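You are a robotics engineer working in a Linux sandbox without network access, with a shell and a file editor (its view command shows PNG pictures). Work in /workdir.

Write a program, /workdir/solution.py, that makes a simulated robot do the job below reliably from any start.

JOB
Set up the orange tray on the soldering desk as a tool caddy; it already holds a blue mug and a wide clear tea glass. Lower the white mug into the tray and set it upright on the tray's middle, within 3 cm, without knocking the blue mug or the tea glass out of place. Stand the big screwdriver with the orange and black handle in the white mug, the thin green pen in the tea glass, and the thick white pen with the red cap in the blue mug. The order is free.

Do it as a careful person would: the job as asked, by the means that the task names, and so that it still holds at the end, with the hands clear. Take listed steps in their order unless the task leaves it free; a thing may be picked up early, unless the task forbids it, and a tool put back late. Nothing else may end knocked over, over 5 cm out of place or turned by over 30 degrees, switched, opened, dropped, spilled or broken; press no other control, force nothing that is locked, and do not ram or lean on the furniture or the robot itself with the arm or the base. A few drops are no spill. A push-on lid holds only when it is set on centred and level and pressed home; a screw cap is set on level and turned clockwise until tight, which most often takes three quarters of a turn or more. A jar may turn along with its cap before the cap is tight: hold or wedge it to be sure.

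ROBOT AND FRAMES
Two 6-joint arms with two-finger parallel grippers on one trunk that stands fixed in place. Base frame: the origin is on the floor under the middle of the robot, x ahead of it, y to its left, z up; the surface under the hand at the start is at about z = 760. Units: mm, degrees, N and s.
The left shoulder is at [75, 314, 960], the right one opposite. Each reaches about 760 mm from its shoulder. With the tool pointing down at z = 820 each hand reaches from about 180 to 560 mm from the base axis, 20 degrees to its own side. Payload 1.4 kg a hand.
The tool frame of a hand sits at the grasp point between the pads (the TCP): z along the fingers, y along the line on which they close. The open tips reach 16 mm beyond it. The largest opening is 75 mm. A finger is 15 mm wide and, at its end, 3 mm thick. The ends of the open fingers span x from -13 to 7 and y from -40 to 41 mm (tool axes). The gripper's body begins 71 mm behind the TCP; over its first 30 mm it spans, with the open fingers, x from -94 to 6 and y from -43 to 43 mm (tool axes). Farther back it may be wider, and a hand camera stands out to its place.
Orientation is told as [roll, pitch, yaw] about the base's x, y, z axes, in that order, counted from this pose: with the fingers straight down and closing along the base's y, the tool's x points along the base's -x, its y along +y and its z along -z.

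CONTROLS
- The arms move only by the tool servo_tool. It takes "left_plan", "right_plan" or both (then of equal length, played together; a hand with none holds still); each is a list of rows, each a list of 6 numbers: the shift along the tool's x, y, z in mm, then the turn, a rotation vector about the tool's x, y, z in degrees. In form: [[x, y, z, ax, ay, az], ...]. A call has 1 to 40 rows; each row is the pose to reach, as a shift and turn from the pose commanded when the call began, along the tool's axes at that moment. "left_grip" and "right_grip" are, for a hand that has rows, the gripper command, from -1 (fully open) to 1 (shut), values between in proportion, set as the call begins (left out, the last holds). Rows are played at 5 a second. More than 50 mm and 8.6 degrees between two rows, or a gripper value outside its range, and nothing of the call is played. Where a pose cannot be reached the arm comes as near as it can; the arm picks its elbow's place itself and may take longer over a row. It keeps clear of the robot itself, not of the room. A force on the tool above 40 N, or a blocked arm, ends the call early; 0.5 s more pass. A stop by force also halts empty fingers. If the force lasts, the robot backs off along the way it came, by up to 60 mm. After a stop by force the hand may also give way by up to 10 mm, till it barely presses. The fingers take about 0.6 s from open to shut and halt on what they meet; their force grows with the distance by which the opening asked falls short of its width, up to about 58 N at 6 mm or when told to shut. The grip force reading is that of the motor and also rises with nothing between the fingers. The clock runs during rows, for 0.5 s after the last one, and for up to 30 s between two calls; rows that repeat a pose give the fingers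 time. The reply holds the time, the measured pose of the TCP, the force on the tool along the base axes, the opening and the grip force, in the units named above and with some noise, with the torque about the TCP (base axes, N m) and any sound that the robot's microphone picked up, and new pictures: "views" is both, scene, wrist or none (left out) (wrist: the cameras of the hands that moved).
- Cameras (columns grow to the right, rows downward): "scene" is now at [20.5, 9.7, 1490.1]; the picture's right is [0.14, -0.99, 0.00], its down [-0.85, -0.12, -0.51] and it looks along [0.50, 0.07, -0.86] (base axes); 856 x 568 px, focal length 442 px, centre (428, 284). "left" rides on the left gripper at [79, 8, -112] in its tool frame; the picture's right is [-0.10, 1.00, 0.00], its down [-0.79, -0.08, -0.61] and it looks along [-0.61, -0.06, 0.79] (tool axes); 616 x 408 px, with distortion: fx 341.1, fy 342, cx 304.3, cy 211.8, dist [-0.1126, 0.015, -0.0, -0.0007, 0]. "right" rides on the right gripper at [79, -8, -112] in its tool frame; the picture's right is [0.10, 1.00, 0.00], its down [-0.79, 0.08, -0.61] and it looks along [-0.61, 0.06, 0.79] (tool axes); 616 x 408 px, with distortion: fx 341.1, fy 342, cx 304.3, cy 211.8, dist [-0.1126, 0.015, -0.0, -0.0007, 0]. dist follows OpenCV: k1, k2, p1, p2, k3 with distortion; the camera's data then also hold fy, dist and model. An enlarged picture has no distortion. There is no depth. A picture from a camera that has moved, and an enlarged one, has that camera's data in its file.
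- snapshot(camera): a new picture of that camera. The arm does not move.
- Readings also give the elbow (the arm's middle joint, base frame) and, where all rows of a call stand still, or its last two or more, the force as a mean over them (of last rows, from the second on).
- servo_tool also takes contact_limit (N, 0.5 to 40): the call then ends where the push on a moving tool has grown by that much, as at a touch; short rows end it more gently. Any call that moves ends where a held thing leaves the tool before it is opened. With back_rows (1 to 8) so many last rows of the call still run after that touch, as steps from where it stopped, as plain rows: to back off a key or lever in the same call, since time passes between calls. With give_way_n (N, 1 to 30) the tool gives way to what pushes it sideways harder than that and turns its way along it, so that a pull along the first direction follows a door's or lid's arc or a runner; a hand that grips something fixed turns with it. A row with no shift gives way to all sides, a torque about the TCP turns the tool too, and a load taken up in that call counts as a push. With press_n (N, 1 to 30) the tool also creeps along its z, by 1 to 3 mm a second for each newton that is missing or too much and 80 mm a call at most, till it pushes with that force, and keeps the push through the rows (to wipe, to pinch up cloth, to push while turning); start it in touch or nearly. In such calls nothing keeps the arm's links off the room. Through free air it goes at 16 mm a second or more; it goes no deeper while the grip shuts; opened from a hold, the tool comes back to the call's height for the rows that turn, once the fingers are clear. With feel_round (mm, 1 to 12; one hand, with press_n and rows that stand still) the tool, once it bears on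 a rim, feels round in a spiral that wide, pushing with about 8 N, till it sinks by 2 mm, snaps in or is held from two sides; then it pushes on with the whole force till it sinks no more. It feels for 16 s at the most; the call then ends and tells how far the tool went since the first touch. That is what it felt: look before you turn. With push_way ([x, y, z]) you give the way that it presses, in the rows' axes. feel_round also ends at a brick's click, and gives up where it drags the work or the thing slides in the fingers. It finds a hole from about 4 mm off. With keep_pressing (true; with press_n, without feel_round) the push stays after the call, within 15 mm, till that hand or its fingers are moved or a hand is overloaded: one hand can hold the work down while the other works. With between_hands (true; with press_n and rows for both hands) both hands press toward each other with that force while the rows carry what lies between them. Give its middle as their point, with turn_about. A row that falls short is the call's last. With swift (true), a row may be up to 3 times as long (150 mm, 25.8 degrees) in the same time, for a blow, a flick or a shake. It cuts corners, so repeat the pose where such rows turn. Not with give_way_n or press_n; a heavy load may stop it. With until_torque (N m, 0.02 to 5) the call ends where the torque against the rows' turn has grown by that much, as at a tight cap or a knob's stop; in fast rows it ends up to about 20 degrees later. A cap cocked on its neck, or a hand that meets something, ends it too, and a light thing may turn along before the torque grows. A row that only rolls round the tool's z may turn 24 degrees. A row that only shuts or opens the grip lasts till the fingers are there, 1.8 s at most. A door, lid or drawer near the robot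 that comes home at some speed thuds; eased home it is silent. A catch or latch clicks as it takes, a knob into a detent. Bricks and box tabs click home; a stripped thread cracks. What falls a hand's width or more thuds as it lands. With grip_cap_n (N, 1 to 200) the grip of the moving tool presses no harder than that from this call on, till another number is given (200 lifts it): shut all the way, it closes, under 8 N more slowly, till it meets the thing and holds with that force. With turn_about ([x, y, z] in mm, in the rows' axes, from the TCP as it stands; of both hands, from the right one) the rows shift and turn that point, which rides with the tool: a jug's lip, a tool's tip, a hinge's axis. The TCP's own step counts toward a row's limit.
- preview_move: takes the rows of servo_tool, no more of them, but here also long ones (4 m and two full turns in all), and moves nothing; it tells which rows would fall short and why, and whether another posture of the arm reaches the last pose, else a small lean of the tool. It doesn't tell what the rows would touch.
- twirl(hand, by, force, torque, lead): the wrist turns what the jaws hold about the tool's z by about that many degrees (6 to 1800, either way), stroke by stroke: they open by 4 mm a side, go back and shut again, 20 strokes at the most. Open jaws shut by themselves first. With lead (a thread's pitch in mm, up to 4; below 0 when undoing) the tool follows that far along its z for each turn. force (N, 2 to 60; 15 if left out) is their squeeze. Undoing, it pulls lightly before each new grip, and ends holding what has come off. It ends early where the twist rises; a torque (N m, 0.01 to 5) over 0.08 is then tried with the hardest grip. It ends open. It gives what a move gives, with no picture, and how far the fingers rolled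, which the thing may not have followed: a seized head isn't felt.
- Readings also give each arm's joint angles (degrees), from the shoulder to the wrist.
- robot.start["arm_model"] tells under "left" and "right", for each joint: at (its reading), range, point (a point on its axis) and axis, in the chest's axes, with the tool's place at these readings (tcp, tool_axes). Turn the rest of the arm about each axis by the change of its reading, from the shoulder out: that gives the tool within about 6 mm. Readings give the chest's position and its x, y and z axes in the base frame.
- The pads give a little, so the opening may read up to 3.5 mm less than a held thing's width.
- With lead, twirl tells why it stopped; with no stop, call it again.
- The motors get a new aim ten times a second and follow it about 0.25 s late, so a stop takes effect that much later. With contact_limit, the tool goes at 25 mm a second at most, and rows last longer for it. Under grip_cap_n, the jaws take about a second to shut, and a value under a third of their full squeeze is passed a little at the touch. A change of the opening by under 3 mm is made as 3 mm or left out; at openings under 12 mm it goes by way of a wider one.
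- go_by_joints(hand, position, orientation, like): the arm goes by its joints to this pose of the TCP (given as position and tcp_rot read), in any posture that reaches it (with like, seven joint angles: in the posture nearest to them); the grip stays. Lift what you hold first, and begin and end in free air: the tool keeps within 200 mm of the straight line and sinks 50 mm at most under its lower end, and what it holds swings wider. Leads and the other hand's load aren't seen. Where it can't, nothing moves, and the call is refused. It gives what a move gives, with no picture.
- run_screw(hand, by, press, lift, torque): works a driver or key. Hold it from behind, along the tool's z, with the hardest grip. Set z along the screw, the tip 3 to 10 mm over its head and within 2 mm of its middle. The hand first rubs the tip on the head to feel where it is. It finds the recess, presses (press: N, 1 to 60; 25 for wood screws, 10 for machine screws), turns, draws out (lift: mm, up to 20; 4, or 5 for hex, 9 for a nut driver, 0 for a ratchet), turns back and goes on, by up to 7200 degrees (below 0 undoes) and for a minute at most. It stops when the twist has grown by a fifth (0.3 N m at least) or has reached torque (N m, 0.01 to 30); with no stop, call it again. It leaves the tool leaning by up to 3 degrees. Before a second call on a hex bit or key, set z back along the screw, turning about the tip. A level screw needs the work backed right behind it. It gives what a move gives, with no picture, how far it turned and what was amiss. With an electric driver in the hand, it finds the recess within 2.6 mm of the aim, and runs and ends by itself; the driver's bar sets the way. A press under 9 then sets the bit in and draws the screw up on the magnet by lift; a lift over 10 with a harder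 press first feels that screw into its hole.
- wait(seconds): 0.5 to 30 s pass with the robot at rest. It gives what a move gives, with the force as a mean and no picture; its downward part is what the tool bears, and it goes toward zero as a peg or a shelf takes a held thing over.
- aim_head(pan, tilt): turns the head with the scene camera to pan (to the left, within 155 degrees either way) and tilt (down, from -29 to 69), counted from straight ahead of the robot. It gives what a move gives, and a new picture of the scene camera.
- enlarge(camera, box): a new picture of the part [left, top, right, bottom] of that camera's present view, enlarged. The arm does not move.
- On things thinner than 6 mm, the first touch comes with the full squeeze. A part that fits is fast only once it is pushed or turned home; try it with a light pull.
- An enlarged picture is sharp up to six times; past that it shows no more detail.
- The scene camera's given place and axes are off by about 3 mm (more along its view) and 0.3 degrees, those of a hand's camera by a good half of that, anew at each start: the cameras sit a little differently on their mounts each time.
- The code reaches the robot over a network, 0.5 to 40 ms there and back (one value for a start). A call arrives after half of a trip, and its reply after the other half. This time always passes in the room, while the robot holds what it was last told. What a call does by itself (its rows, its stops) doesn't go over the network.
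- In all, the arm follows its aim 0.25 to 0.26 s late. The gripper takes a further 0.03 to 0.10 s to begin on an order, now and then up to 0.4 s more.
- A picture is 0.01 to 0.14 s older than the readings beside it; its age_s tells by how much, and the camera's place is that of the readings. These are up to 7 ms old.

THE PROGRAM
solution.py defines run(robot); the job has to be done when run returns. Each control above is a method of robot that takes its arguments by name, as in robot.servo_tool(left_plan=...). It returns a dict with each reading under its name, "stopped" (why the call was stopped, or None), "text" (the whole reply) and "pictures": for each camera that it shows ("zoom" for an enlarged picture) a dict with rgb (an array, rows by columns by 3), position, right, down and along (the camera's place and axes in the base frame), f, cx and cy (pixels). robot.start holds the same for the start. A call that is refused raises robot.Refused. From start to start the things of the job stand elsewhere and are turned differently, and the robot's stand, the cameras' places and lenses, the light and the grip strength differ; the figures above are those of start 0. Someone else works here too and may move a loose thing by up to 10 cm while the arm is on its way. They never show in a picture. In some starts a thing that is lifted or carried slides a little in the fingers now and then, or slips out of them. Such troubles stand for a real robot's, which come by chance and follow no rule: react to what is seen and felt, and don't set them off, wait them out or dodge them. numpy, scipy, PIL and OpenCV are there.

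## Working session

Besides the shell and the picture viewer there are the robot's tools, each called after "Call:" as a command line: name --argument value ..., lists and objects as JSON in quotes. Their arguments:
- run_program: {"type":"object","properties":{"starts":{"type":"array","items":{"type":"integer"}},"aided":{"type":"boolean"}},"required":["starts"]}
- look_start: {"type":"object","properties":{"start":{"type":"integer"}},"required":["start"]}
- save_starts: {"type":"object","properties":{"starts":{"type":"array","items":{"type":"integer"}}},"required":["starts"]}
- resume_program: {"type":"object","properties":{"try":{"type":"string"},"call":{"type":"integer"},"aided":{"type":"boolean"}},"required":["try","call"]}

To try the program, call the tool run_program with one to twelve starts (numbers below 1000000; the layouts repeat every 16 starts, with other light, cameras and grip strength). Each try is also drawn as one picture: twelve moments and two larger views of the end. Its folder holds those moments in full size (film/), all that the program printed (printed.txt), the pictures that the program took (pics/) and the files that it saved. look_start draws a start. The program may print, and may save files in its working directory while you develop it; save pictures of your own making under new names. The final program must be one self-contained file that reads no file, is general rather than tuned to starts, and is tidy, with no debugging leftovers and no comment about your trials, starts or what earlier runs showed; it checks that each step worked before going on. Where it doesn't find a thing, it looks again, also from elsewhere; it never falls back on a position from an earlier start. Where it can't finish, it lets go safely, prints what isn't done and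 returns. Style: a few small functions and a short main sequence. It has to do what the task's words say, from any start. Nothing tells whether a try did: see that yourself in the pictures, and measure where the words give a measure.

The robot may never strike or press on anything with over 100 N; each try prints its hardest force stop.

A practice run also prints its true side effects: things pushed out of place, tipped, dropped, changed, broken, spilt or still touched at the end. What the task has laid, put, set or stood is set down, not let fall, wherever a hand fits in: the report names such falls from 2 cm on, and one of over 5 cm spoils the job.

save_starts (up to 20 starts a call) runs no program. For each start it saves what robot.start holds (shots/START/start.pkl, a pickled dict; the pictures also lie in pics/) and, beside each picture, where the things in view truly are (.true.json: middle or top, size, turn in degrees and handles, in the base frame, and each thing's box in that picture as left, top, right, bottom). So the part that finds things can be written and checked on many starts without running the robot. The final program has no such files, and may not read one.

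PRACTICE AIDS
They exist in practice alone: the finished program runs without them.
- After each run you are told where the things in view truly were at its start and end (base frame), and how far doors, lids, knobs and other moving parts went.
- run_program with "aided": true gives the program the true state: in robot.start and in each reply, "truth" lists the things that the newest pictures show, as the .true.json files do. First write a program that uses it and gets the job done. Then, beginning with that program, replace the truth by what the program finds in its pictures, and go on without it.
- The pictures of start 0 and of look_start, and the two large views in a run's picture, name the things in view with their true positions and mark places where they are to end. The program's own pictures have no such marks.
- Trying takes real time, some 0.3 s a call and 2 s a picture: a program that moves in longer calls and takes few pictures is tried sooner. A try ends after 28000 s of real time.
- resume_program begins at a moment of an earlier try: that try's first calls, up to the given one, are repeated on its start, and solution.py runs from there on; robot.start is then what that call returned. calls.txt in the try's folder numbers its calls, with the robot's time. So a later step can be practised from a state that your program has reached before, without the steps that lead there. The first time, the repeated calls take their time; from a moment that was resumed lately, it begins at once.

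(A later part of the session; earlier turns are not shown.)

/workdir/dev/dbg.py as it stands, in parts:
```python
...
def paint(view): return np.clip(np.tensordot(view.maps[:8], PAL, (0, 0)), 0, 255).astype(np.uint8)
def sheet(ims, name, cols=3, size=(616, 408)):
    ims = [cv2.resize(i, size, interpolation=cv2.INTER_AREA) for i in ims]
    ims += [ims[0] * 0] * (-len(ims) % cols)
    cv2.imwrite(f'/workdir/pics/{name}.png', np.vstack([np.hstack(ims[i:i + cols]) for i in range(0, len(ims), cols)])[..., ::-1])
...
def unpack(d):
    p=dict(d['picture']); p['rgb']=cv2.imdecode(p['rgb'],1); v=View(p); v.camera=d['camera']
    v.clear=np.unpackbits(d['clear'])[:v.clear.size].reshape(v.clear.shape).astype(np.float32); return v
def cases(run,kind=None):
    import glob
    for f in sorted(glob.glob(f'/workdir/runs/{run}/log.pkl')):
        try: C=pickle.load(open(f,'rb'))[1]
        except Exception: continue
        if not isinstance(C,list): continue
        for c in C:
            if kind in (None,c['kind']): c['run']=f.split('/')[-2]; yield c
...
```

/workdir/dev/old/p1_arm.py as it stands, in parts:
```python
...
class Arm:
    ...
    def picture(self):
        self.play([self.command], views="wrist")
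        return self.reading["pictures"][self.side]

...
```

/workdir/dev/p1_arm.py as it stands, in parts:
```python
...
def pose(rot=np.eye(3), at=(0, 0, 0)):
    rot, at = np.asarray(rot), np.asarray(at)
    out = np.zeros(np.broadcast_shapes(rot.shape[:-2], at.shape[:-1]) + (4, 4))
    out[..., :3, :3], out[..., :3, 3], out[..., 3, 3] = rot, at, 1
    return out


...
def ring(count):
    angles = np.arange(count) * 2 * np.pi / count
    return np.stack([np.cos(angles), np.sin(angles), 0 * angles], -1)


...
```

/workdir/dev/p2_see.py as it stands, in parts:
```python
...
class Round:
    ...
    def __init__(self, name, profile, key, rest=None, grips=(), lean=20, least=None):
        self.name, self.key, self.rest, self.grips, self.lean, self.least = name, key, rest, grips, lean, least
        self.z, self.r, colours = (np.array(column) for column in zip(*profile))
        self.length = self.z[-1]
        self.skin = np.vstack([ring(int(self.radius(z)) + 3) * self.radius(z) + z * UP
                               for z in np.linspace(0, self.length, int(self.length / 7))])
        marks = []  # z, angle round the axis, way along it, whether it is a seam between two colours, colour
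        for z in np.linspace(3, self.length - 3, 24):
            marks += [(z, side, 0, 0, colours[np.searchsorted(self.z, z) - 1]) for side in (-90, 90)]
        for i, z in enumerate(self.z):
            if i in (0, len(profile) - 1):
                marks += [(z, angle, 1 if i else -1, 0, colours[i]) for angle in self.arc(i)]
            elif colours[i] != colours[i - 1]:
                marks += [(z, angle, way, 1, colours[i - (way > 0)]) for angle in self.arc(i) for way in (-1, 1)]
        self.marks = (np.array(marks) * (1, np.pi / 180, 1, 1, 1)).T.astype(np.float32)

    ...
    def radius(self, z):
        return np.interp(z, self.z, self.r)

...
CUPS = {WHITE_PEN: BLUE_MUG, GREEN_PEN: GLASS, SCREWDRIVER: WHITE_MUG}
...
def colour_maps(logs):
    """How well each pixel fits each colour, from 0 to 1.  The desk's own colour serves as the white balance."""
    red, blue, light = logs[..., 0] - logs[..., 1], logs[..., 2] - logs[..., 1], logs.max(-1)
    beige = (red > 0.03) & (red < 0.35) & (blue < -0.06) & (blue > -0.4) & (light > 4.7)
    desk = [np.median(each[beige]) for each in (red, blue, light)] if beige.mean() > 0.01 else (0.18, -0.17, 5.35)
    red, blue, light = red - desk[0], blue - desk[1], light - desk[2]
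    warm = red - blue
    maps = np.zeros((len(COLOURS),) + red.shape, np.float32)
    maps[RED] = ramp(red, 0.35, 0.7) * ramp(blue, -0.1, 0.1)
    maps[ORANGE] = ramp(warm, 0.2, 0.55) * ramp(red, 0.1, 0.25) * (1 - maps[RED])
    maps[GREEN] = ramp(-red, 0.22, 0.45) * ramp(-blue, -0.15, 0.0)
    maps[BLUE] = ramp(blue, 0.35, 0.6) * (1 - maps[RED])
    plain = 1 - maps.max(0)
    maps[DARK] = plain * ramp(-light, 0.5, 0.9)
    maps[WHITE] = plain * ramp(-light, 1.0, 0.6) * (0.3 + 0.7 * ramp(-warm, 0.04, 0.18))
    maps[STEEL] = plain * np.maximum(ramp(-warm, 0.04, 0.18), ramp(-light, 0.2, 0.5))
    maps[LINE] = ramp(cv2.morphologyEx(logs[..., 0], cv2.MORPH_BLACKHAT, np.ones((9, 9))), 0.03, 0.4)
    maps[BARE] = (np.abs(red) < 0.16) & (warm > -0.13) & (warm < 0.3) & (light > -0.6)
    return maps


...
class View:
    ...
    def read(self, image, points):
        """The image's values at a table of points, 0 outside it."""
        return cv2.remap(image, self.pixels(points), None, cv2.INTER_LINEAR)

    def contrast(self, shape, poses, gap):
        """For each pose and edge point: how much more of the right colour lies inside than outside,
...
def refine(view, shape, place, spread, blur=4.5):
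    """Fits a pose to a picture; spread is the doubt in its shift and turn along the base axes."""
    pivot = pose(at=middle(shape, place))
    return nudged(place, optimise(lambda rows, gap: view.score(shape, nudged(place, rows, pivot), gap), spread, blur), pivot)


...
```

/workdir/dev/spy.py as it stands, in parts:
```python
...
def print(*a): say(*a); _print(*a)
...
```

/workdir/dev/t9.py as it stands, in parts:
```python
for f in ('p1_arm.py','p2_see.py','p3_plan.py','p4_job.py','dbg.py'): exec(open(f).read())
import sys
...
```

```bash
cd /workdir; cut -c1-215 runs/017_start8/trace.txt | grep -v "survey" | sed -n 1,200p | awk 'NR>28'; ls runs/017_start8; echo; grep -n "SHORT\|STOPPED\|Setback\|TAKE\|LET GO\|hold" runs/017_start2/trace.txt | cut -c1-200
```

```text
[90 t217] lower -> 3 off [1.8 2.5] rot [-0.5 -2.7 -1.3] z 1001 [948, 894, 888, 888] F [2.6, 2.6, 5.2, 4.6]
[90 t217] LET GO joints [ 27.  29. 123. -40.  39. -15.] [457.   7. 885.] tilt 73
[98 t232] TAKE screwdriver right joints [  4.  44.  92.  28.  22. -53.] grip [  1.   0. 156.] [-87.   0. -50.]
[101 t246] sight screwdriver  shift [ 4.1 -0.6  0. ] turn -0.8 m0.25 dz 1.6
[103 t248] sight screwdriver FAILED shift [ 4.1 -0.6  0. ] turn 0.0 m0.17 dz -2.1
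[103 t248] Setback: the screwdriver is no longer where it was
[109 t260] TAKE screwdriver right joints [  4.  44.  92.  28.  22. -53.] grip [  1.   0. 156.] [-87.   0. -50.]
[112 t273] sight screwdriver  shift [ 4.1 -1.   0. ] turn -0.8 m0.32 dz 1.8
[114 t276] sight screwdriver  shift [ 3.2 -1.8  0. ] turn 0.2 m0.28 dz -1.1
[117 t284] lower -> 1 off [0.9 0.1] rot [ 0.5 -0.8 -0.5] z 819 [786, 776, 776] F [1.1, 4.9, 6.3]
[118 t284] sight screwdriver FAILED shift [ 3.2 -1.8 -1.3] turn 0.0 m0.20 dz -2.4
[118 t284] Setback: the screwdriver is no longer where it was
[124 t298] TAKE screwdriver right joints [  4.  44.  92.  28.  22. -53.] grip [  1.   0. 156.] [-87.   0. -50.]
[127 t312] sight screwdriver  shift [ 3.8 -0.8  0. ] turn -0.7 m0.23 dz 0.3
[129 t315] sight screwdriver  shift [ 4.4 -0.4  0. ] turn -0.1 m0.25 dz -4.9
[132 t322] lower -> 1 off [0.8 0.5] rot [ 0.5 -0.9 -0.9] z 819 [785, 776, 776] F [2.4, 5.5, 5.7]
[133 t323] sight screwdriver FAILED shift [ 4.4 -0.4 -1.3] turn 0.0 m0.21 dz -3.2
[133 t323] Setback: the screwdriver is no longer where it was
[139 t336] TAKE screwdriver right joints [  4.  44.  92.  28.  22. -53.] grip [  1.   0. 156.] [-87.   0. -50.]
[142 t349] sight screwdriver  shift [ 4.4 -0.5  0. ] turn -0.8 m0.25 dz 0.9
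[144 t352] sight screwdriver  shift [ 3.2 -2.6  0. ] turn -0.0 m0.26 dz -1.5
[147 t360] lower -> 1 off [0.1 0.5] rot [ 0.2 -0.8 -0.9] z 820 [787, 776, 776] F [2.0, 5.0, 5.9]
[148 t361] sight screwdriver  shift [ 6.1  4.6 -1.4] turn -0.4 m0.27 dz -2.9
[152 t370] lower -> 1 off [0.9 0.1] rot [ 2.2 -2.5 -2.2] z 803 [792, 777, 777] F [1.1, 4.5, 5.5]
[153 t370] sight screwdriver FAILED shift [ 6.1  4.6 -2.1] turn -0.0 m0.22 dz 0.6
[153 t370] Setback: the screwdriver is no longer where it was
[159 t384] TAKE screwdriver right joints [  4.  44.  92.  28.  22. -53.] grip [  1.   0. 156.] [-87.   0. -50.]
[162 t397] sight screwdriver  shift [ 4.1 -0.8  0. ] turn -0.9 m0.30 dz 1.6
[164 t400] sight screwdriver  shift [ 3.2 -2.3  0. ] turn 0.2 m0.26 dz -4.5
[167 t408] lower -> 1 off [ 0.1 -0.1] rot [ 0.1 -0.6 -0.5] z 821 [785, 776, 776] F [3.3, 5.0, 4.7]
[168 t409] sight screwdriver FAILED shift [ 3.2 -2.3 -1.1] turn -0.0 m0.22 dz -2.8
[168 t409] Setback: the screwdriver is no longer where it was
[174 t422] TAKE screwdriver right joints [  4.  44.  92.  28.  22. -53.] grip [  1.   0. 156.] [-87.   0. -50.]
[177 t436] sight screwdriver  shift [ 4.2 -0.8  0. ] turn -0.9 m0.24 dz 1.5
[179 t439] sight screwdriver  shift [ 3.4 -2.7  0. ] turn -0.1 m0.25 dz -1.5
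[182 t447] lower -> 1 off [-0.2  0.1] rot [ 0.1 -0.9 -0.7] z 824 [785, 776, 776] F [1.8, 5.0, 6.0]
[183 t447] sight screwdriver  shift [ 6.3  4.4 -1.3] turn -0.3 m0.26 dz -3.1
[187 t456] lower -> 1 off [ 0.7 -0.1] rot [ 2.  -2.5 -1.7] z 805 [792, 777, 777] F [1.6, 5.1, 6.5]
[188 t457] sight screwdriver  shift [ 5.2  5.6 -2. ] turn 0.3 m0.22 dz -0.4
[189 t460] shut -> 32.2
[192 t463] hold screwdriver 12 in hand [1.  0.1 0.3 0.2 4.2 0.6] shift [ 4.3  6.1 -2.3] 0.25/0.8 0.91/0.6 w 32.2 err [-4.  3.  6.]
[195 t471] hold screwdriver 9 in hand [ 0.  -0.2  0.2  0.9  3.   1.3] shift [-4.5 -2.6 -3.9] 0.24/0.8 0.64/0.2 w 32.2 err [ -3.   3. -10.]
[200 t485] lower -> 12 off [0.5 0.4] rot [-0.2  2.3  0. ] z 1048 [983, 945, 939, 939] F [-0.4, -0.7, 1.9, 2.8]
[200 t485] LET GO joints [  61.   52.   62.   51.  -48. -113.] [448.  96. 934.] tilt 50
[208 t502] Not in place: nothing
[208 t502] cpu 78 MB 294
calls.txt
film
film.png
log.pkl
pics
printed.txt
sheet0.jpg
sheet1.jpg
sheet2.jpg
sheet3.jpg
sheet4.jpg
sheet5.jpg
sheet6.jpg
sheet7.jpg
solution.py
trace.txt

3:[10 t25] TAKE white mug left joints [ 12.  18. 126.   4.  -9.  14.] grip [ -6. -36.  58.] [ 54.  -5. -84.]
7:[22 t47] hold white mug 5 in hand [ 1.7 -1.5 -1.2 -0.8  1.2 -0.5] shift [-4.7 -5.5 -2.5] 0.47/0.7 0.64/0.5 w 10.7 err [-1. -2. -5.]
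8:[25 t52] hold white mug 2 in hand [ 1.5 -0.4  0.  -0.3 -0.2  0. ] shift [-3.1  1.3 -2.5] 0.19/0.7 0.81/0.5 w 10.7 err [-2. -1. -2.]
10:[30 t67] LET GO joints [-23.  39.  92.  17. -13.  19.] [513.  81. 825.] tilt 34
13:[40 t96] TAKE white pen right joints [ 19.  49.  85.  53. -11. -76.] grip [11. -1. 15.] [-98.   7.  21.]
19:[54 t120] hold white pen 3 in hand [ 2.9 -0.1  0.5  0.1 -0.4 -0.4] shift [-0.7 -0.1 -0.8] 0.64/0.4 0.79/0.7 w 13.8 err [1. 1. 0.]
20:[57 t129] hold white pen 4 in hand [-0.2  0.9  0.5 -0.3  2.3 -0.2] shift [0.8 1.1 0.2] 0.04/0.4 0.82/0.5 w 13.8 err [-0. -5. -2.]
22:[62 t143] LET GO joints [ 44.  60.  72. -33.   7.   3.] [551. 196. 888.] tilt 80
24:[71 t162] TAKE green pen right joints [ 15.  33. 111.  16.  14. -35.] grip [12.  0. 26.] [-91.  -0.  41.]
30:[84 t192] hold green pen 2 in hand [-0.3 -0.5  0.2  0.1  0.9  0. ] shift [ 1.9 -0.4  1.6] 0.85/0.2 0.91/0.5 w 7.5 err [-2. -0. -0.]
31:[87 t201] hold green pen 4 in hand [-0.5  0.3  0.2 -0.9  0.  -1.7] shift [-1.3 -0.4 -2.6] 0.52/0.2 0.61/0.7 w 8.1 err [-2. -2. -0.]
33:[92 t216] LET GO joints [ 15.  62.  62.  35.  60. 116.] [555.  -2. 893.] tilt 62
35:[100 t230] TAKE screwdriver right joints [ 3. 60. 60. 45. -4. 17.] grip [  1.   0. 155.] [-95.   0. -31.]
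41:[113 t261] hold screwdriver 5 in hand [-0.2 -0.2  0.6 -0.2  1.8 -0.2] shift [-3.9 -4.5 -6.6] 0.31/0.8 0.42/0.2 w 32.5 err [ 4. -0.  8.]
42:[116 t268] hold screwdriver 2 in hand [-0.2  0.5  0.2  0.1 -1.   0.1] shift [-2.9  0.6 -1. ] 0.52/0.8 0.91/0.6 w 32.5 err [1. 0. 3.]
44:[121 t279] LET GO joints [  3.  49.  81.  52.  16. -97.] [ 502. -272.  777.] tilt 16
46:[129 t296] TAKE screwdriver right joints [-1. 63. 55. 73. -5. 80.] grip [  7.  -1. 155.] [-98.  21.   0.]
52:[143 t326] hold screwdriver 2 in hand [-0.4 -0.3 -0.6  0.1 -0.6 -0.6] shift [-1.3 -1.3 -3. ] 0.79/0.5 0.93/0.7 w 33.3 err [-1.  1.  5.]
53:[144 t330] STOPPED stopped in row 7 (right hand): the held thing left the tool; the commanded pose is now the measured one
54:[144 t330] Setback: stopped in row 7 (right hand): the held thing left the tool; the commanded pose is now the measured one
56:[150 t339] TAKE screwdriver right joints [ -2.  38. 103.  35.  -3.  88.] grip [  3.   0. 155.] [-100.   -7.    0.]
62:[161 t369] STOPPED stopped in row 8 (right hand): the held thing left the tool; the commanded pose is now the measured one
63:[161 t369] Setback: stopped in row 8 (right hand): the held thing left the tool; the commanded pose is now the measured one
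65:[167 t379] TAKE screwdriver right joints [ -2.  37. 104.  35.  -3.  92.] grip [  3.   0. 155.] [-100.   -7.    0.]
71:[180 t410] hold screwdriver 3 in hand [-1.  -0.1 -0.1 -0.1 -0.8  0.4] shift [ 1.1 -2.7 -1.1] 0.89/0.5 0.93/0.7 w 32.2 err [-0.  0. -2.]
72:[183 t419] hold screwdriver 4 in hand [-0.5  0.2 -0.4 -0.1 -1.5  0.2] shift [-2.8 -0.8 -2. ] 0.57/0.5 0.87/0.6 w 32.0 err [ 2. -1. -3.]
74:[188 t433] LET GO joints [ 37.  48.  78. -18.   8.   3.] [572. 119. 921.] tilt 72
```

View /workdir/runs/017_start8/sheet3.jpg

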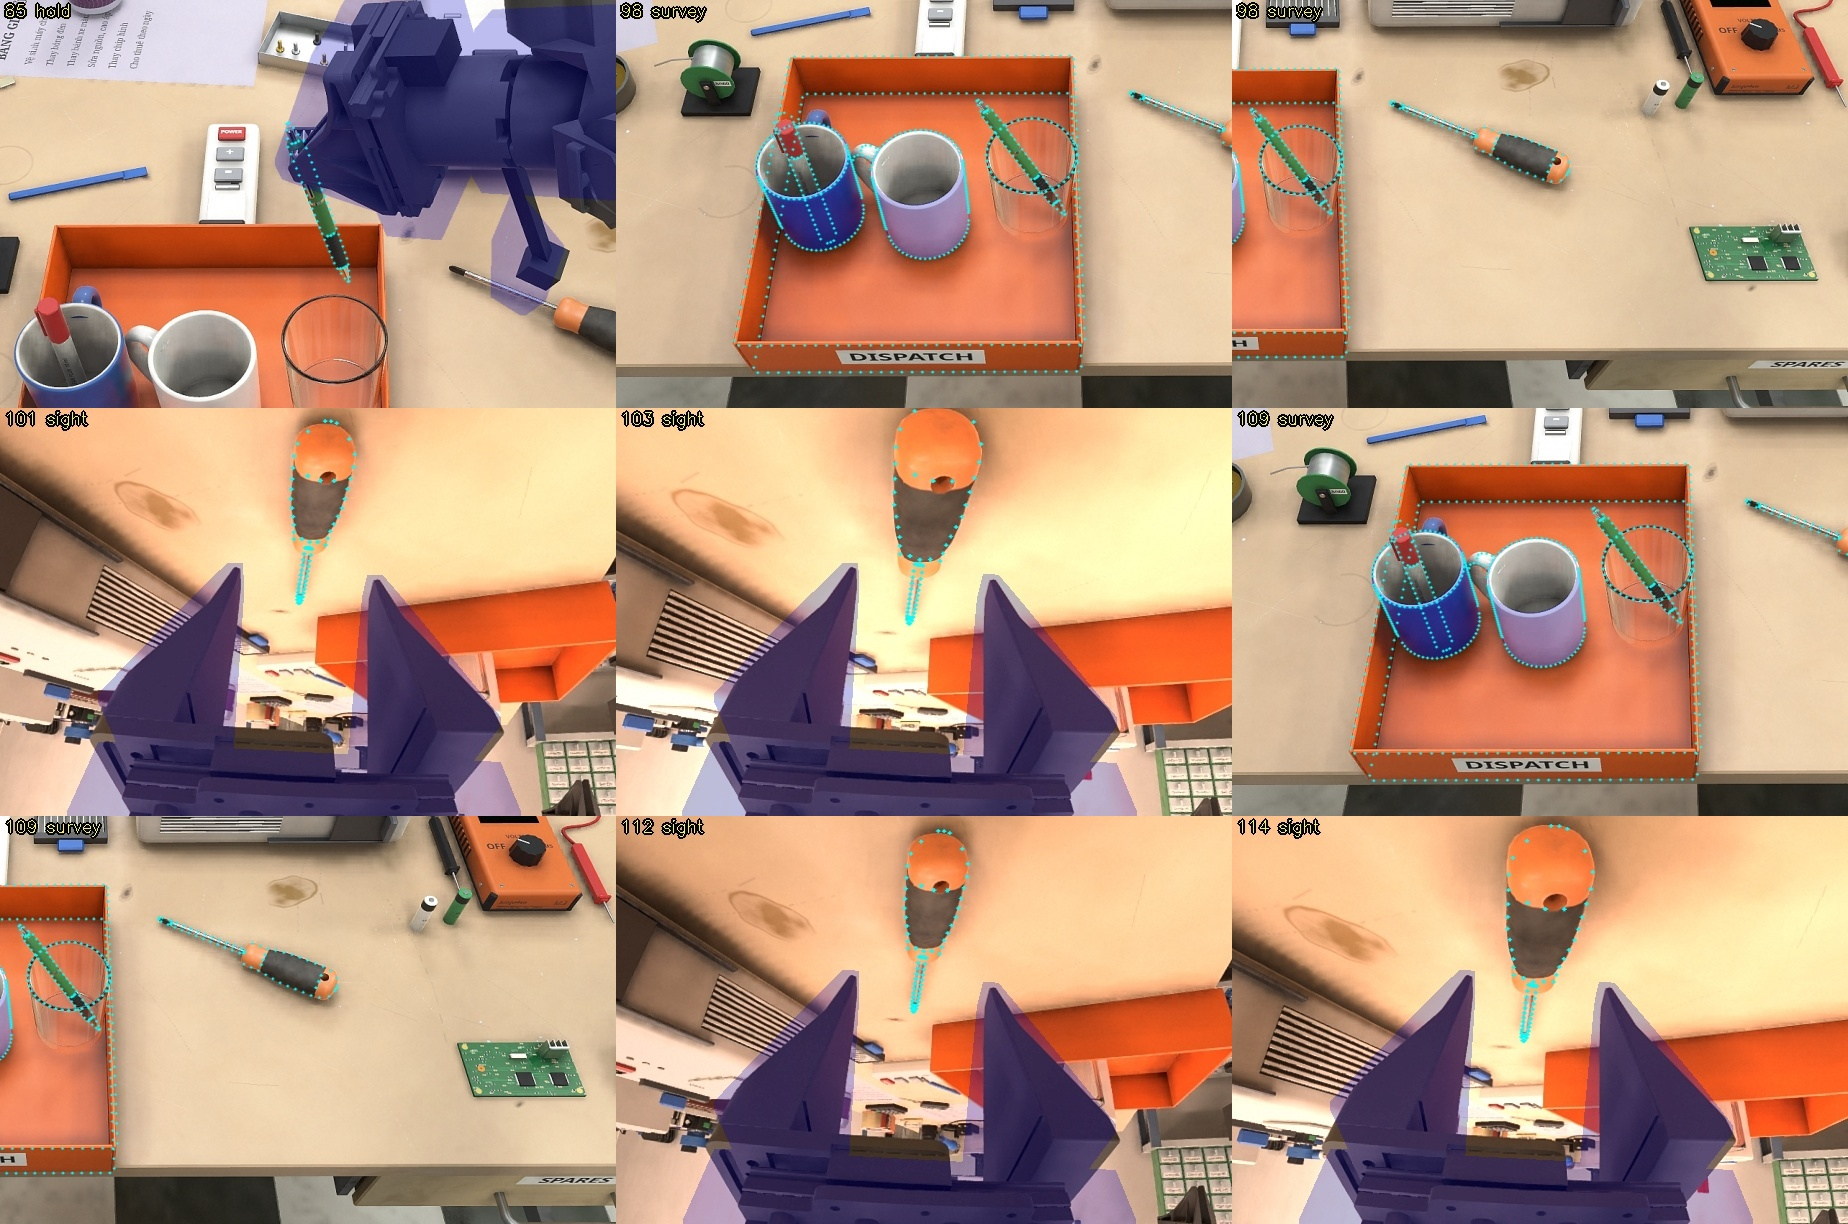

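```bash
cd /workdir; for r in runs/017_*; do echo $r; grep "survey" $r/trace.txt | grep -o "wmug [^|]*" | uniq | head -4 | tr '\n' ';'; echo; grep "sight\|calib\|hold" $r/trace.txt | sed -E 's/.*(sight|hold|calibrate) ([a-z]+ ?[a-z]*).* (m-?[0-9.]+|[-0-9.]+\/[0-9.]+ [-0-9.]+\/[0-9.]+|\[.0.*).*/\1 \2 \3/' | awk '{printf "%s%s:%s ", substr($1,1,1), substr($2,1,1) substr($3,1,1), ($1=="hold"? $(NF-1) "," $NF : $NF)}'; echo; done; head -12 runs/017_start8/trace.txt | cut -c1-220
```

```text
runs/017_start2
wmug [447,398,810] 0 m0.56;wmug [542,103,810] -36 m0.84;wmug [542,103,810] -36 m0.85;wmug [542,103,810] -36 m0.84;
cl[:'0.51'] swm:m0.53 swm:m0.62 hwm:0.47/0.7,0.64/0.5 hwm:0.19/0.7,0.81/0.5 cr[:'0.61'] swp:m0.80 swp:m0.74 swp:m0.76 hwp:0.64/0.4,0.79/0.7 hwp:-5.,-2.] sgp:m0.76 sgp:m0.70 sgp:m0.38 hgp:0.85/0.2,0.91/0.5 hgp:0.52/0.2,0.61/0.7 ssm:m0.57 ssm:m0.60 ssm:m0.49 hs0:0.31/0.8,0.42/0.2 hs0:0.52/0.8,0.91/0.6 ssm:m0.83 ssm:m0.78 ssm:m0.78 hs0:0.79/0.5,0.93/0.7 ssm:m0.79 ssm:m0.80 ssm:m0.73 ssm:m0.78 ssm:m0.79 ssm:m0.73 hs[:0.,-2.] hs0:0.57/0.5,0.87/0.6 
runs/017_start5
wmug [501,401,810] 0 m0.53;wmug [508,488,810] 0 m0.59;wmug [486,3,810] -24 m0.83;wmug [486,3,810] -24 m0.84;
cl[:'0.47'] swm:m0.46 swm:m-0.11 swm:m0.37 swm:m0.46 hwm:0.51/0.7,0.68/0.6 hwm:0.20/0.7,0.71/0.5 cr[:'0.59'] swp:m0.81 swp:m0.84 swp:m0.86 hwp:0.81/0.5,0.06/0.3 hwp:0.63/0.5,0.84/0.6 sgp:m0.82 sgp:m0.81 sgp:m0.69 hgp:0.93/0.5,0.92/0.7 hgp:0.89/0.5,0.65/0.6 ssm:m0.75 ssm:m0.80 ssm:m0.67 hs0:0.83/0.5,0.92/0.7 hs0:0.73/0.5,0.78/0.6 
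runs/017_start7
wmug [518,291,810] 0 m0.55;wmug [489,45,810] -32 m0.77;wmug [489,45,810] -32 m0.78;wmug [488,44,810] -32 m0.64;
cl[:'0.45'] swm:m0.41 swm:m0.28 hwm:0.01/0.7,0.61/0.4 hwm:0.19/0.7,0.83/0.5 cr[:'0.49'] swp:m0.79 swp:m0.82 swp:m0.83 hwp:0.82/0.5,0.76/0.8 hwp:0.14/0.5,0.89/0.4 sgp:m0.78 sgp:m0.84 sgp:m0.67 hgp:1.,-3.] hgp:0.87/0.5,0.67/0.7 ssm:m0.82 ssm:m0.82 ssm:m0.70 hs0:0.79/0.5,0.87/0.7 hs0:0.87/0.5,0.69/0.7 
runs/017_start8
wmug [473,465,810] -24 m0.56;wmug [441,99,810] 60 m0.76;wmug [440,99,810] 56 m0.63;
cl[:'0.53'] swm:m0.27 swm:m0.47 hwm:0.35/0.7,0.51/0.8 hwm:0.53/0.7,0.80/0.4 cr[:'0.41'] swp:m0.78 swp:m0.79 swp:m0.81 hwp:0.63/0.6,0.77/0.8 hwp:0.10/0.6,0.76/0.5 sgp:m0.75 sgp:m0.70 sgp:m0.74 hgp:0.64/0.5,0.91/0.7 hgp:0.55/0.5,0.63/0.6 ssm:m0.25 ssm:m0.17 ssm:m0.32 ssm:m0.28 ssm:m0.20 ssm:m0.23 ssm:m0.25 ssm:m0.21 ssm:m0.25 ssm:m0.26 ssm:m0.27 ssm:m0.22 ssm:m0.30 ssm:m0.26 ssm:m0.22 ssm:m0.24 ssm:m0.25 ssm:m0.26 ssm:m0.22 hs0:0.25/0.8,0.91/0.6 hs0:0.24/0.8,0.64/0.2 
[8 t14] survey  front 295 tra [445,98,775] 0 m0.46|gla [454,1,809] 0 m0.97|bmug [449,197,810] 0 m0.74|wmug [473,465,810] -24 m0.56|wpen [353,-198,768] -109 m0.81|gpen [421,-219,765] 82 m0.77|scr [527,-216,772] -119 m0.75
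[10 t26] calibrate left [ 1.  -1.3  1.5 -1.4 -2.2  0.4] err [-1.  -0.3 -0.2] ['0.35', '0.41', '0.53']
[10 t26] TAKE white mug left joints [ 28.  38.  92.  30. -15.  35.] grip [-14.  34.  60.] [ 41.  11. -91.]
[13 t33] sight white mug  shift [ 0.9 -5.8  0. ] turn 0.0 m0.27 dz -1.7
[15 t36] sight white mug  shift [-1. -5.  0.] turn 0.0 m0.47 dz 0.9
[19 t43] shut -> 9.0
[22 t48] hold white mug 2 in hand [ 1.2 -0.5  0.5  1.4 -0.2 -0.4] shift [-1.6 -4.1 -2.4] 0.35/0.7 0.51/0.8 w 9.0 err [ 1. 13. -2.]
[25 t55] hold white mug 5 in hand [ 0.4 -0.3  0.6 -0.6  2.7  0.3] shift [ 0.3 -3.2 -0.9] 0.53/0.7 0.80/0.4 w 8.1 err [-8.  5. -4.]
[30 t70] lower -> 6 off [ 1.2 -0.1] rot [ 0.4 -0.1 -0. ] z 937 [886, 840, 830, 830] F [-1.3, -1.5, 0.8, 3.6]
[30 t70] LET GO joints [-34.  33.  97.  50.  28. -89.] [406. 116. 830.] tilt 28
[38 t82] survey  front 295 tra [446,98,775] 0 m0.47|gla [454,1,809] 0 m0.97|bmug [449,197,810] 0 m0.73|wmug [441,99,810] 60 m0.76|wpen [353,-198,768] -109 m0.81|gpen [421,-219,765] 82 m0.77|scr [527,-216,772] -119 m0.75
[40 t96] calibrate right [ 0.1  1.1 -2.   1.5  0.2 -2.6] err [ 1.2 -0.1  1.2] ['0.43', '0.81', '0.41']
```

View /workdir/runs/017_start8/sheet0.jpg

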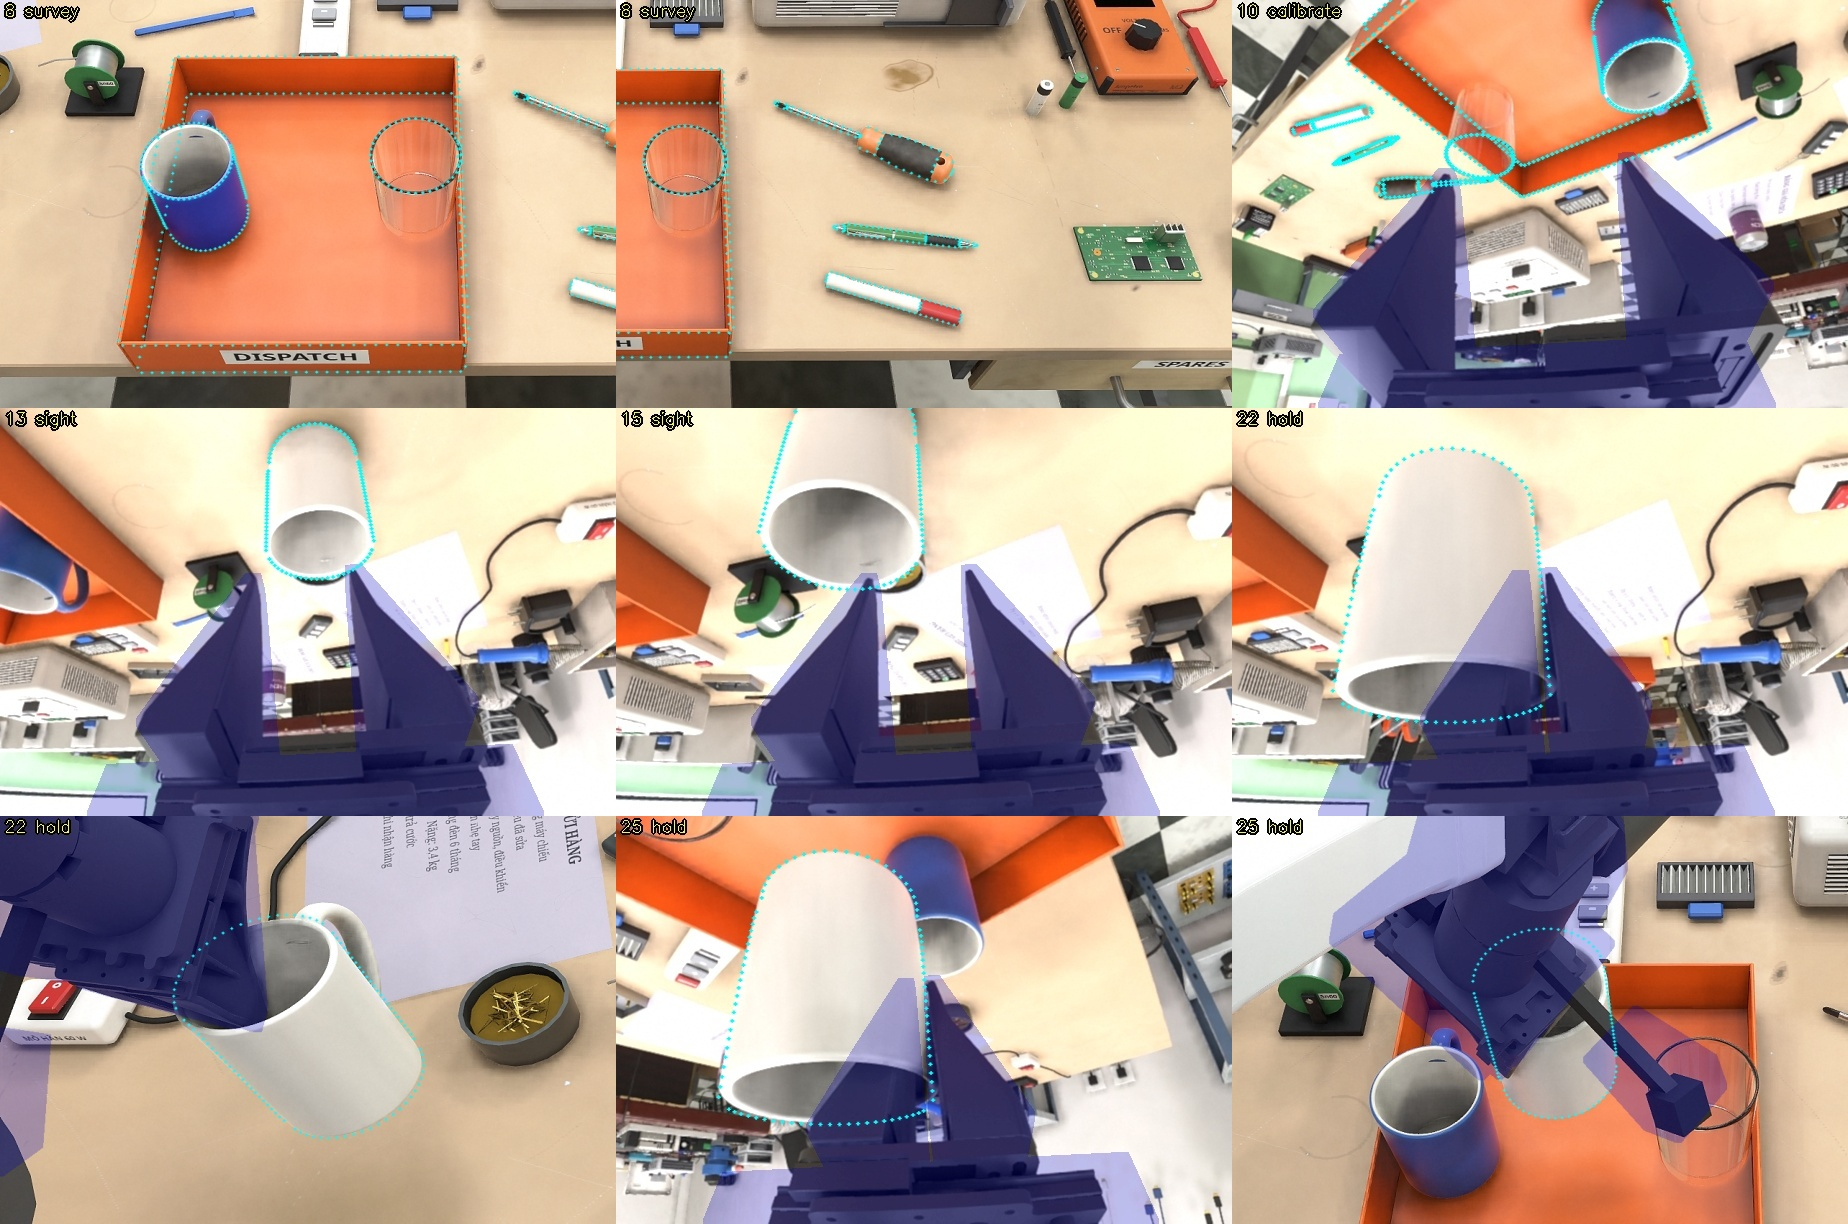

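```bash
cd /workdir; cat > dev/t15.py <<'E'
for f in ('p1_arm','p2_see','dbg'): exec(open(f'/workdir/dev/{f}.py').read())
import sys
rng=np.random.default_rng(1); R=[]
for c in cases(sys.argv[1],'sight'):
    sh=SH[c['shape']]; v=unpack(c['views'][0]); doubt=c['args'][1]; place=c['before']
    def stats(place):
        seen=refine(v,sh,place,(doubt,doubt,doubt,0,0,doubt/2*(sh in CUPS)),blur=2*doubt)
        col,step,shown=v.contrast(sh,seen[None],2.)
        n=max(shown.sum(),.15*shown.size)
        around=pose(at=np.vstack([ring(12)*r for r in (8,14)]))@seen
        c2,s2,sh2=v.contrast(sh,around,2.); n2=np.maximum(sh2.sum(1),.15*shown.size)
        mix=(.65*col.sum()+.35*step.sum())/n
        return [col.sum()/n, step.sum()/n, mix, mix-np.median((.65*c2.sum(1)+.35*s2.sum(1))/n2), shown.mean(), norm((seen-place)[:2,3])]
    R.append((c['run'],c['n'],sh.name,0,*stats(place)))
    for k in range(2):
        a=rng.uniform(0,6.28); d=rng.uniform(50,100)
        R.append((c['run'],c['n'],sh.name,1,*stats(pose(at=(d*np.cos(a),d*np.sin(a),0))@place)))
pickle.dump(R,open(sys.argv[2],'wb'))
E
(OPENBLAS_NUM_THREADS=1 python dev/t15.py '016*' /tmp/a.pkl & OPENBLAS_NUM_THREADS=1 python dev/t15.py '017*' /tmp/b.pkl; wait); cat > dev/t15b.py <<'E'
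import pickle,numpy as np
np.set_printoptions(precision=2,suppress=True,linewidth=200)
R=pickle.load(open('/tmp/a.pkl','rb'))+pickle.load(open('/tmp/b.pkl','rb'))
for name in sorted({r[2] for r in R}):
    print(name)
    for j,k in enumerate(('match','step','mix','prom')):
        t=np.sort([r[4+j] for r in R if r[2]==name and r[3]==0]); f=np.sort([r[4+j] for r in R if r[2]==name and r[3]==1 and r[9]<25])
        print('  ',k,'true low',t[:6],'med %.2f'%np.median(t),'false high',f[-6:],'med %.2f'%np.median(f))
E
python dev/t15b.py
```

```text
green pen
   match true low [0.38 0.66 0.67 0.69 0.69 0.7 ] med 0.78 false high [0.16 0.17 0.21 0.22 0.22 0.46] med 0.00
   step true low [0.91 0.97 0.99 0.99 0.99 0.99] med 1.00 false high [0.67 0.71 0.77 0.79 0.83 0.85] med 0.05
   mix true low [0.59 0.76 0.78 0.78 0.8  0.81] med 0.85 false high [0.34 0.36 0.36 0.38 0.4  0.59] med 0.03
   prom true low [0.46 0.61 0.63 0.65 0.66 0.67] med 0.72 false high [0.21 0.21 0.21 0.23 0.24 0.52] med 0.02
screwdriver
   match true low [0.17 0.19 0.21 0.22 0.22 0.22] med 0.64 false high [0.25 0.27 0.28 0.3  0.34 0.4 ] med 0.03
   step true low [0.74 0.74 0.8  0.8  0.8  0.8 ] med 0.96 false high [0.71 0.73 0.73 0.74 0.77 0.81] med 0.33
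   mix true low [0.4  0.4  0.42 0.43 0.43 0.44] med 0.76 false high [0.38 0.41 0.42 0.42 0.43 0.52] med 0.13
   prom true low [0.22 0.23 0.23 0.24 0.24 0.26] med 0.59 false high [0.26 0.27 0.27 0.3  0.37 0.4 ] med 0.05
white mug
   match true low [-0.11 -0.01  0.27  0.28  0.37  0.41] med 0.50 false high [0.08 0.11 0.14 0.15 0.23 0.49] med 0.03
   step true low [0.2  0.41 0.75 0.79 0.79 0.8 ] med 0.85 false high [0.47 0.47 0.58 0.66 0.82 0.96] med 0.32
   mix true low [0.07 0.07 0.44 0.5  0.52 0.57] med 0.62 false high [0.22 0.22 0.25 0.25 0.35 0.66] med 0.15
   prom true low [0.02 0.04 0.31 0.35 0.37 0.37] med 0.44 false high [0.11 0.11 0.12 0.19 0.2  0.54] med 0.05
white pen
   match true low [0.75 0.75 0.76 0.76 0.77 0.78] med 0.80 false high [0.13 0.13 0.13 0.14 0.2  0.38] med 0.02
   step true low [0.97 0.98 0.99 1.   1.   1.  ] med 1.00 false high [0.76 0.8  0.81 0.84 0.9  0.94] med 0.42
   mix true low [0.83 0.84 0.84 0.85 0.85 0.86] med 0.87 false high [0.3  0.3  0.32 0.34 0.36 0.56] med 0.17
   prom true low [0.68 0.68 0.69 0.69 0.71 0.71] med 0.73 false high [0.18 0.19 0.21 0.23 0.25 0.48] med 0.07
```

```bash
cd /workdir/dev; python - <<'E'
def sub(f, a, b):
    s=open(f).read(); assert s.count(a)==1,(f,a,s.count(a)); open(f,'w').write(s.replace(a,b))
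f='p2_see.py'
sub(f,'''        for z in np.linspace(3, self.length - 3, 24):
''','''        along = np.arange(3, self.length - 2)
        share = np.cumsum(self.radius(along) ** 0.6)  # thick parts show best, and get the most marks
        for z in np.interp(np.linspace(0, share[-1], 24), share, along):
''')
E
cd ..; (OPENBLAS_NUM_THREADS=1 python dev/t15.py '016*' /tmp/a.pkl & OPENBLAS_NUM_THREADS=1 python dev/t15.py '017*' /tmp/b.pkl; wait); python dev/t15b.py | grep -v "step\|prom"
cat > dev/t16.py <<'E'
for f in ('p1_arm','p2_see','dbg'): exec(open(f'/workdir/dev/{f}.py').read())
cs=[c for c in cases('017_start8','sight')]
ims=[]
for c in (cs[0],cs[9],cs[12]):
    v=unpack(c['views'][0]); ims+=[v.picture['rgb'],paint(v)]
sheet(ims,'a',cols=2)
E
OPENBLAS_NUM_THREADS=1 python dev/t16.py
```

```text
green pen
   match true low [0.37 0.67 0.67 0.67 0.69 0.74] med 0.81 false high [0.15 0.15 0.16 0.19 0.2  0.4 ] med 0.00
   mix true low [0.59 0.78 0.78 0.79 0.8  0.83] med 0.88 false high [0.33 0.35 0.35 0.36 0.38 0.51] med 0.05
screwdriver
   match true low [0.24 0.29 0.29 0.31 0.32 0.32] med 0.65 false high [0.23 0.24 0.27 0.28 0.33 0.36] med 0.02
   mix true low [0.46 0.46 0.48 0.48 0.48 0.49] med 0.77 false high [0.38 0.39 0.39 0.43 0.44 0.46] med 0.12
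white mug
   match true low [-0.13  0.01  0.27  0.28  0.37  0.41] med 0.50 false high [0.1  0.11 0.12 0.16 0.24 0.49] med 0.03
   mix true low [0.06 0.07 0.44 0.5  0.52 0.57] med 0.62 false high [0.23 0.25 0.26 0.28 0.35 0.66] med 0.15
white pen
   match true low [0.75 0.75 0.76 0.76 0.76 0.78] med 0.80 false high [0.12 0.13 0.14 0.14 0.2  0.4 ] med 0.02
   mix true low [0.83 0.84 0.84 0.85 0.85 0.85] med 0.87 false high [0.3  0.3  0.32 0.34 0.36 0.58] med 0.17
```

View /workdir/pics/a.png

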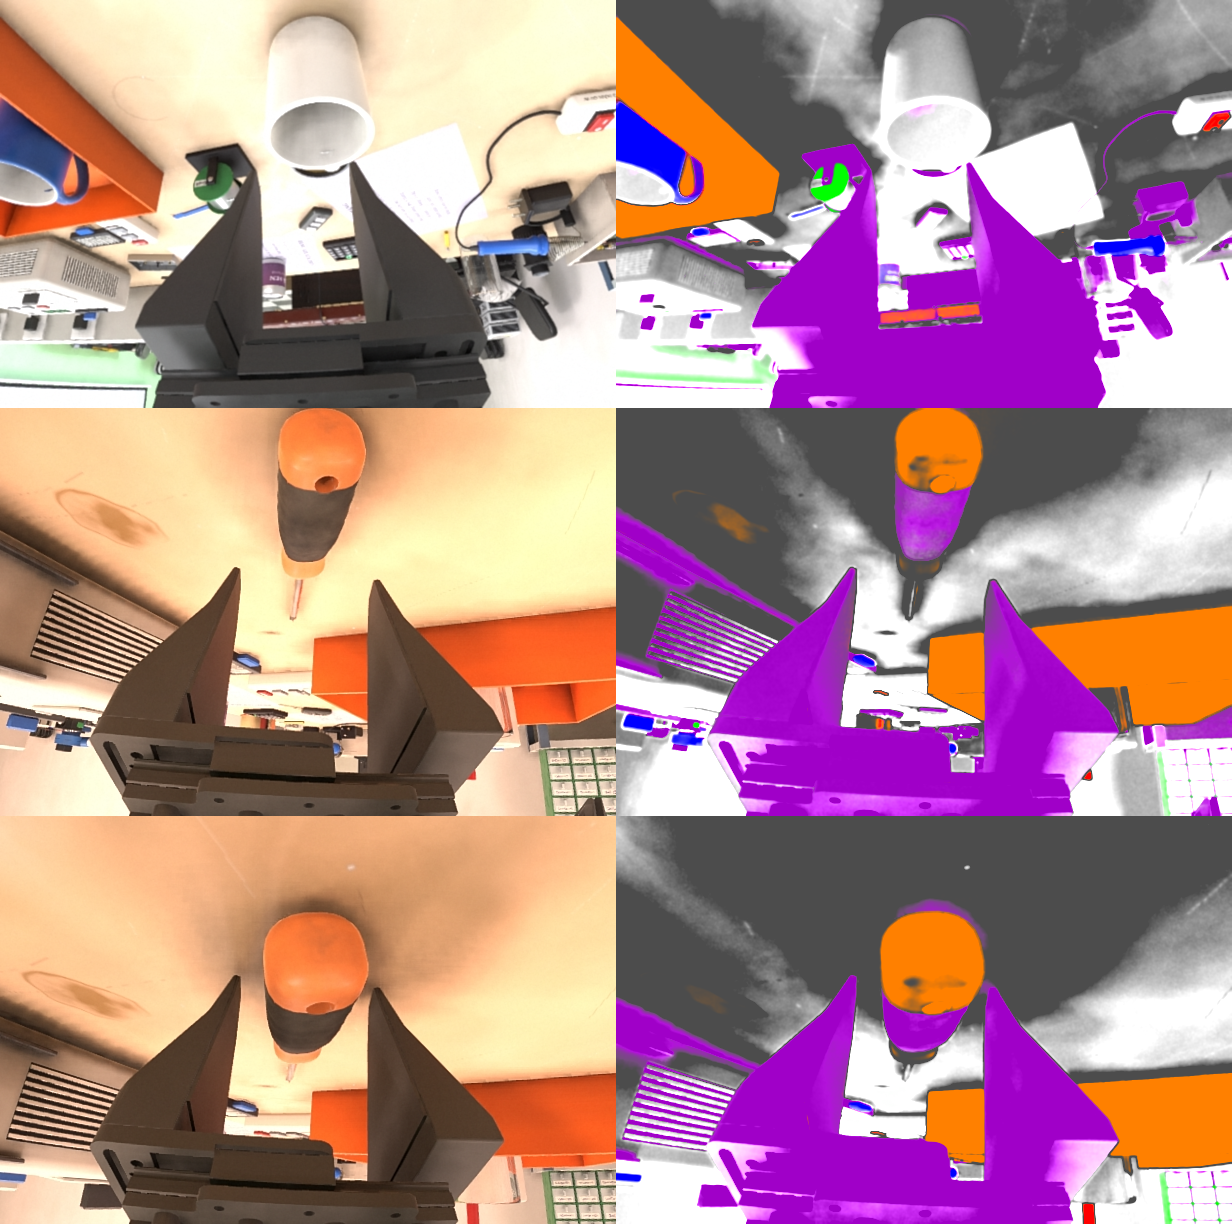

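```bash
cd /workdir/dev; python - <<'E'
def sub(f, a, b):
    s=open(f).read(); assert s.count(a)==1,(f,a,s.count(a)); open(f,'w').write(s.replace(a,b))
f='p2_see.py'
sub(f,'''    warm = red - blue
''','''    red = np.where(logs[..., 0] > 5.55, np.maximum(red, -blue), red)  # overexposure clips the red first
    warm = red - blue
''')
E
cd ..; (OPENBLAS_NUM_THREADS=1 python dev/t15.py '016*' /tmp/a.pkl & OPENBLAS_NUM_THREADS=1 python dev/t15.py '017*' /tmp/b.pkl; wait); python dev/t15b.py | grep -v "step\|prom"; OPENBLAS_NUM_THREADS=1 python dev/t16.py
```

```text
green pen
   match true low [0.37 0.67 0.67 0.67 0.69 0.74] med 0.81 false high [0.15 0.15 0.16 0.19 0.2  0.4 ] med 0.00
   mix true low [0.59 0.78 0.78 0.79 0.8  0.83] med 0.88 false high [0.33 0.35 0.35 0.36 0.38 0.51] med 0.08
screwdriver
   match true low [0.32 0.33 0.34 0.35 0.35 0.35] med 0.65 false high [0.24 0.26 0.27 0.28 0.33 0.39] med 0.02
   mix true low [0.48 0.49 0.51 0.51 0.51 0.51] med 0.77 false high [0.38 0.39 0.42 0.43 0.44 0.48] med 0.13
white mug
   match true low [-0.13  0.01  0.28  0.3   0.37  0.41] med 0.50 false high [0.1  0.11 0.12 0.16 0.24 0.49] med 0.02
   mix true low [0.06 0.07 0.46 0.5  0.52 0.57] med 0.62 false high [0.23 0.25 0.26 0.28 0.35 0.66] med 0.14
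white pen
   match true low [0.75 0.75 0.76 0.76 0.77 0.78] med 0.80 false high [0.12 0.13 0.14 0.14 0.2  0.4 ] med 0.03
   mix true low [0.83 0.84 0.84 0.85 0.85 0.85] med 0.87 false high [0.3  0.3  0.32 0.36 0.36 0.58] med 0.17
```

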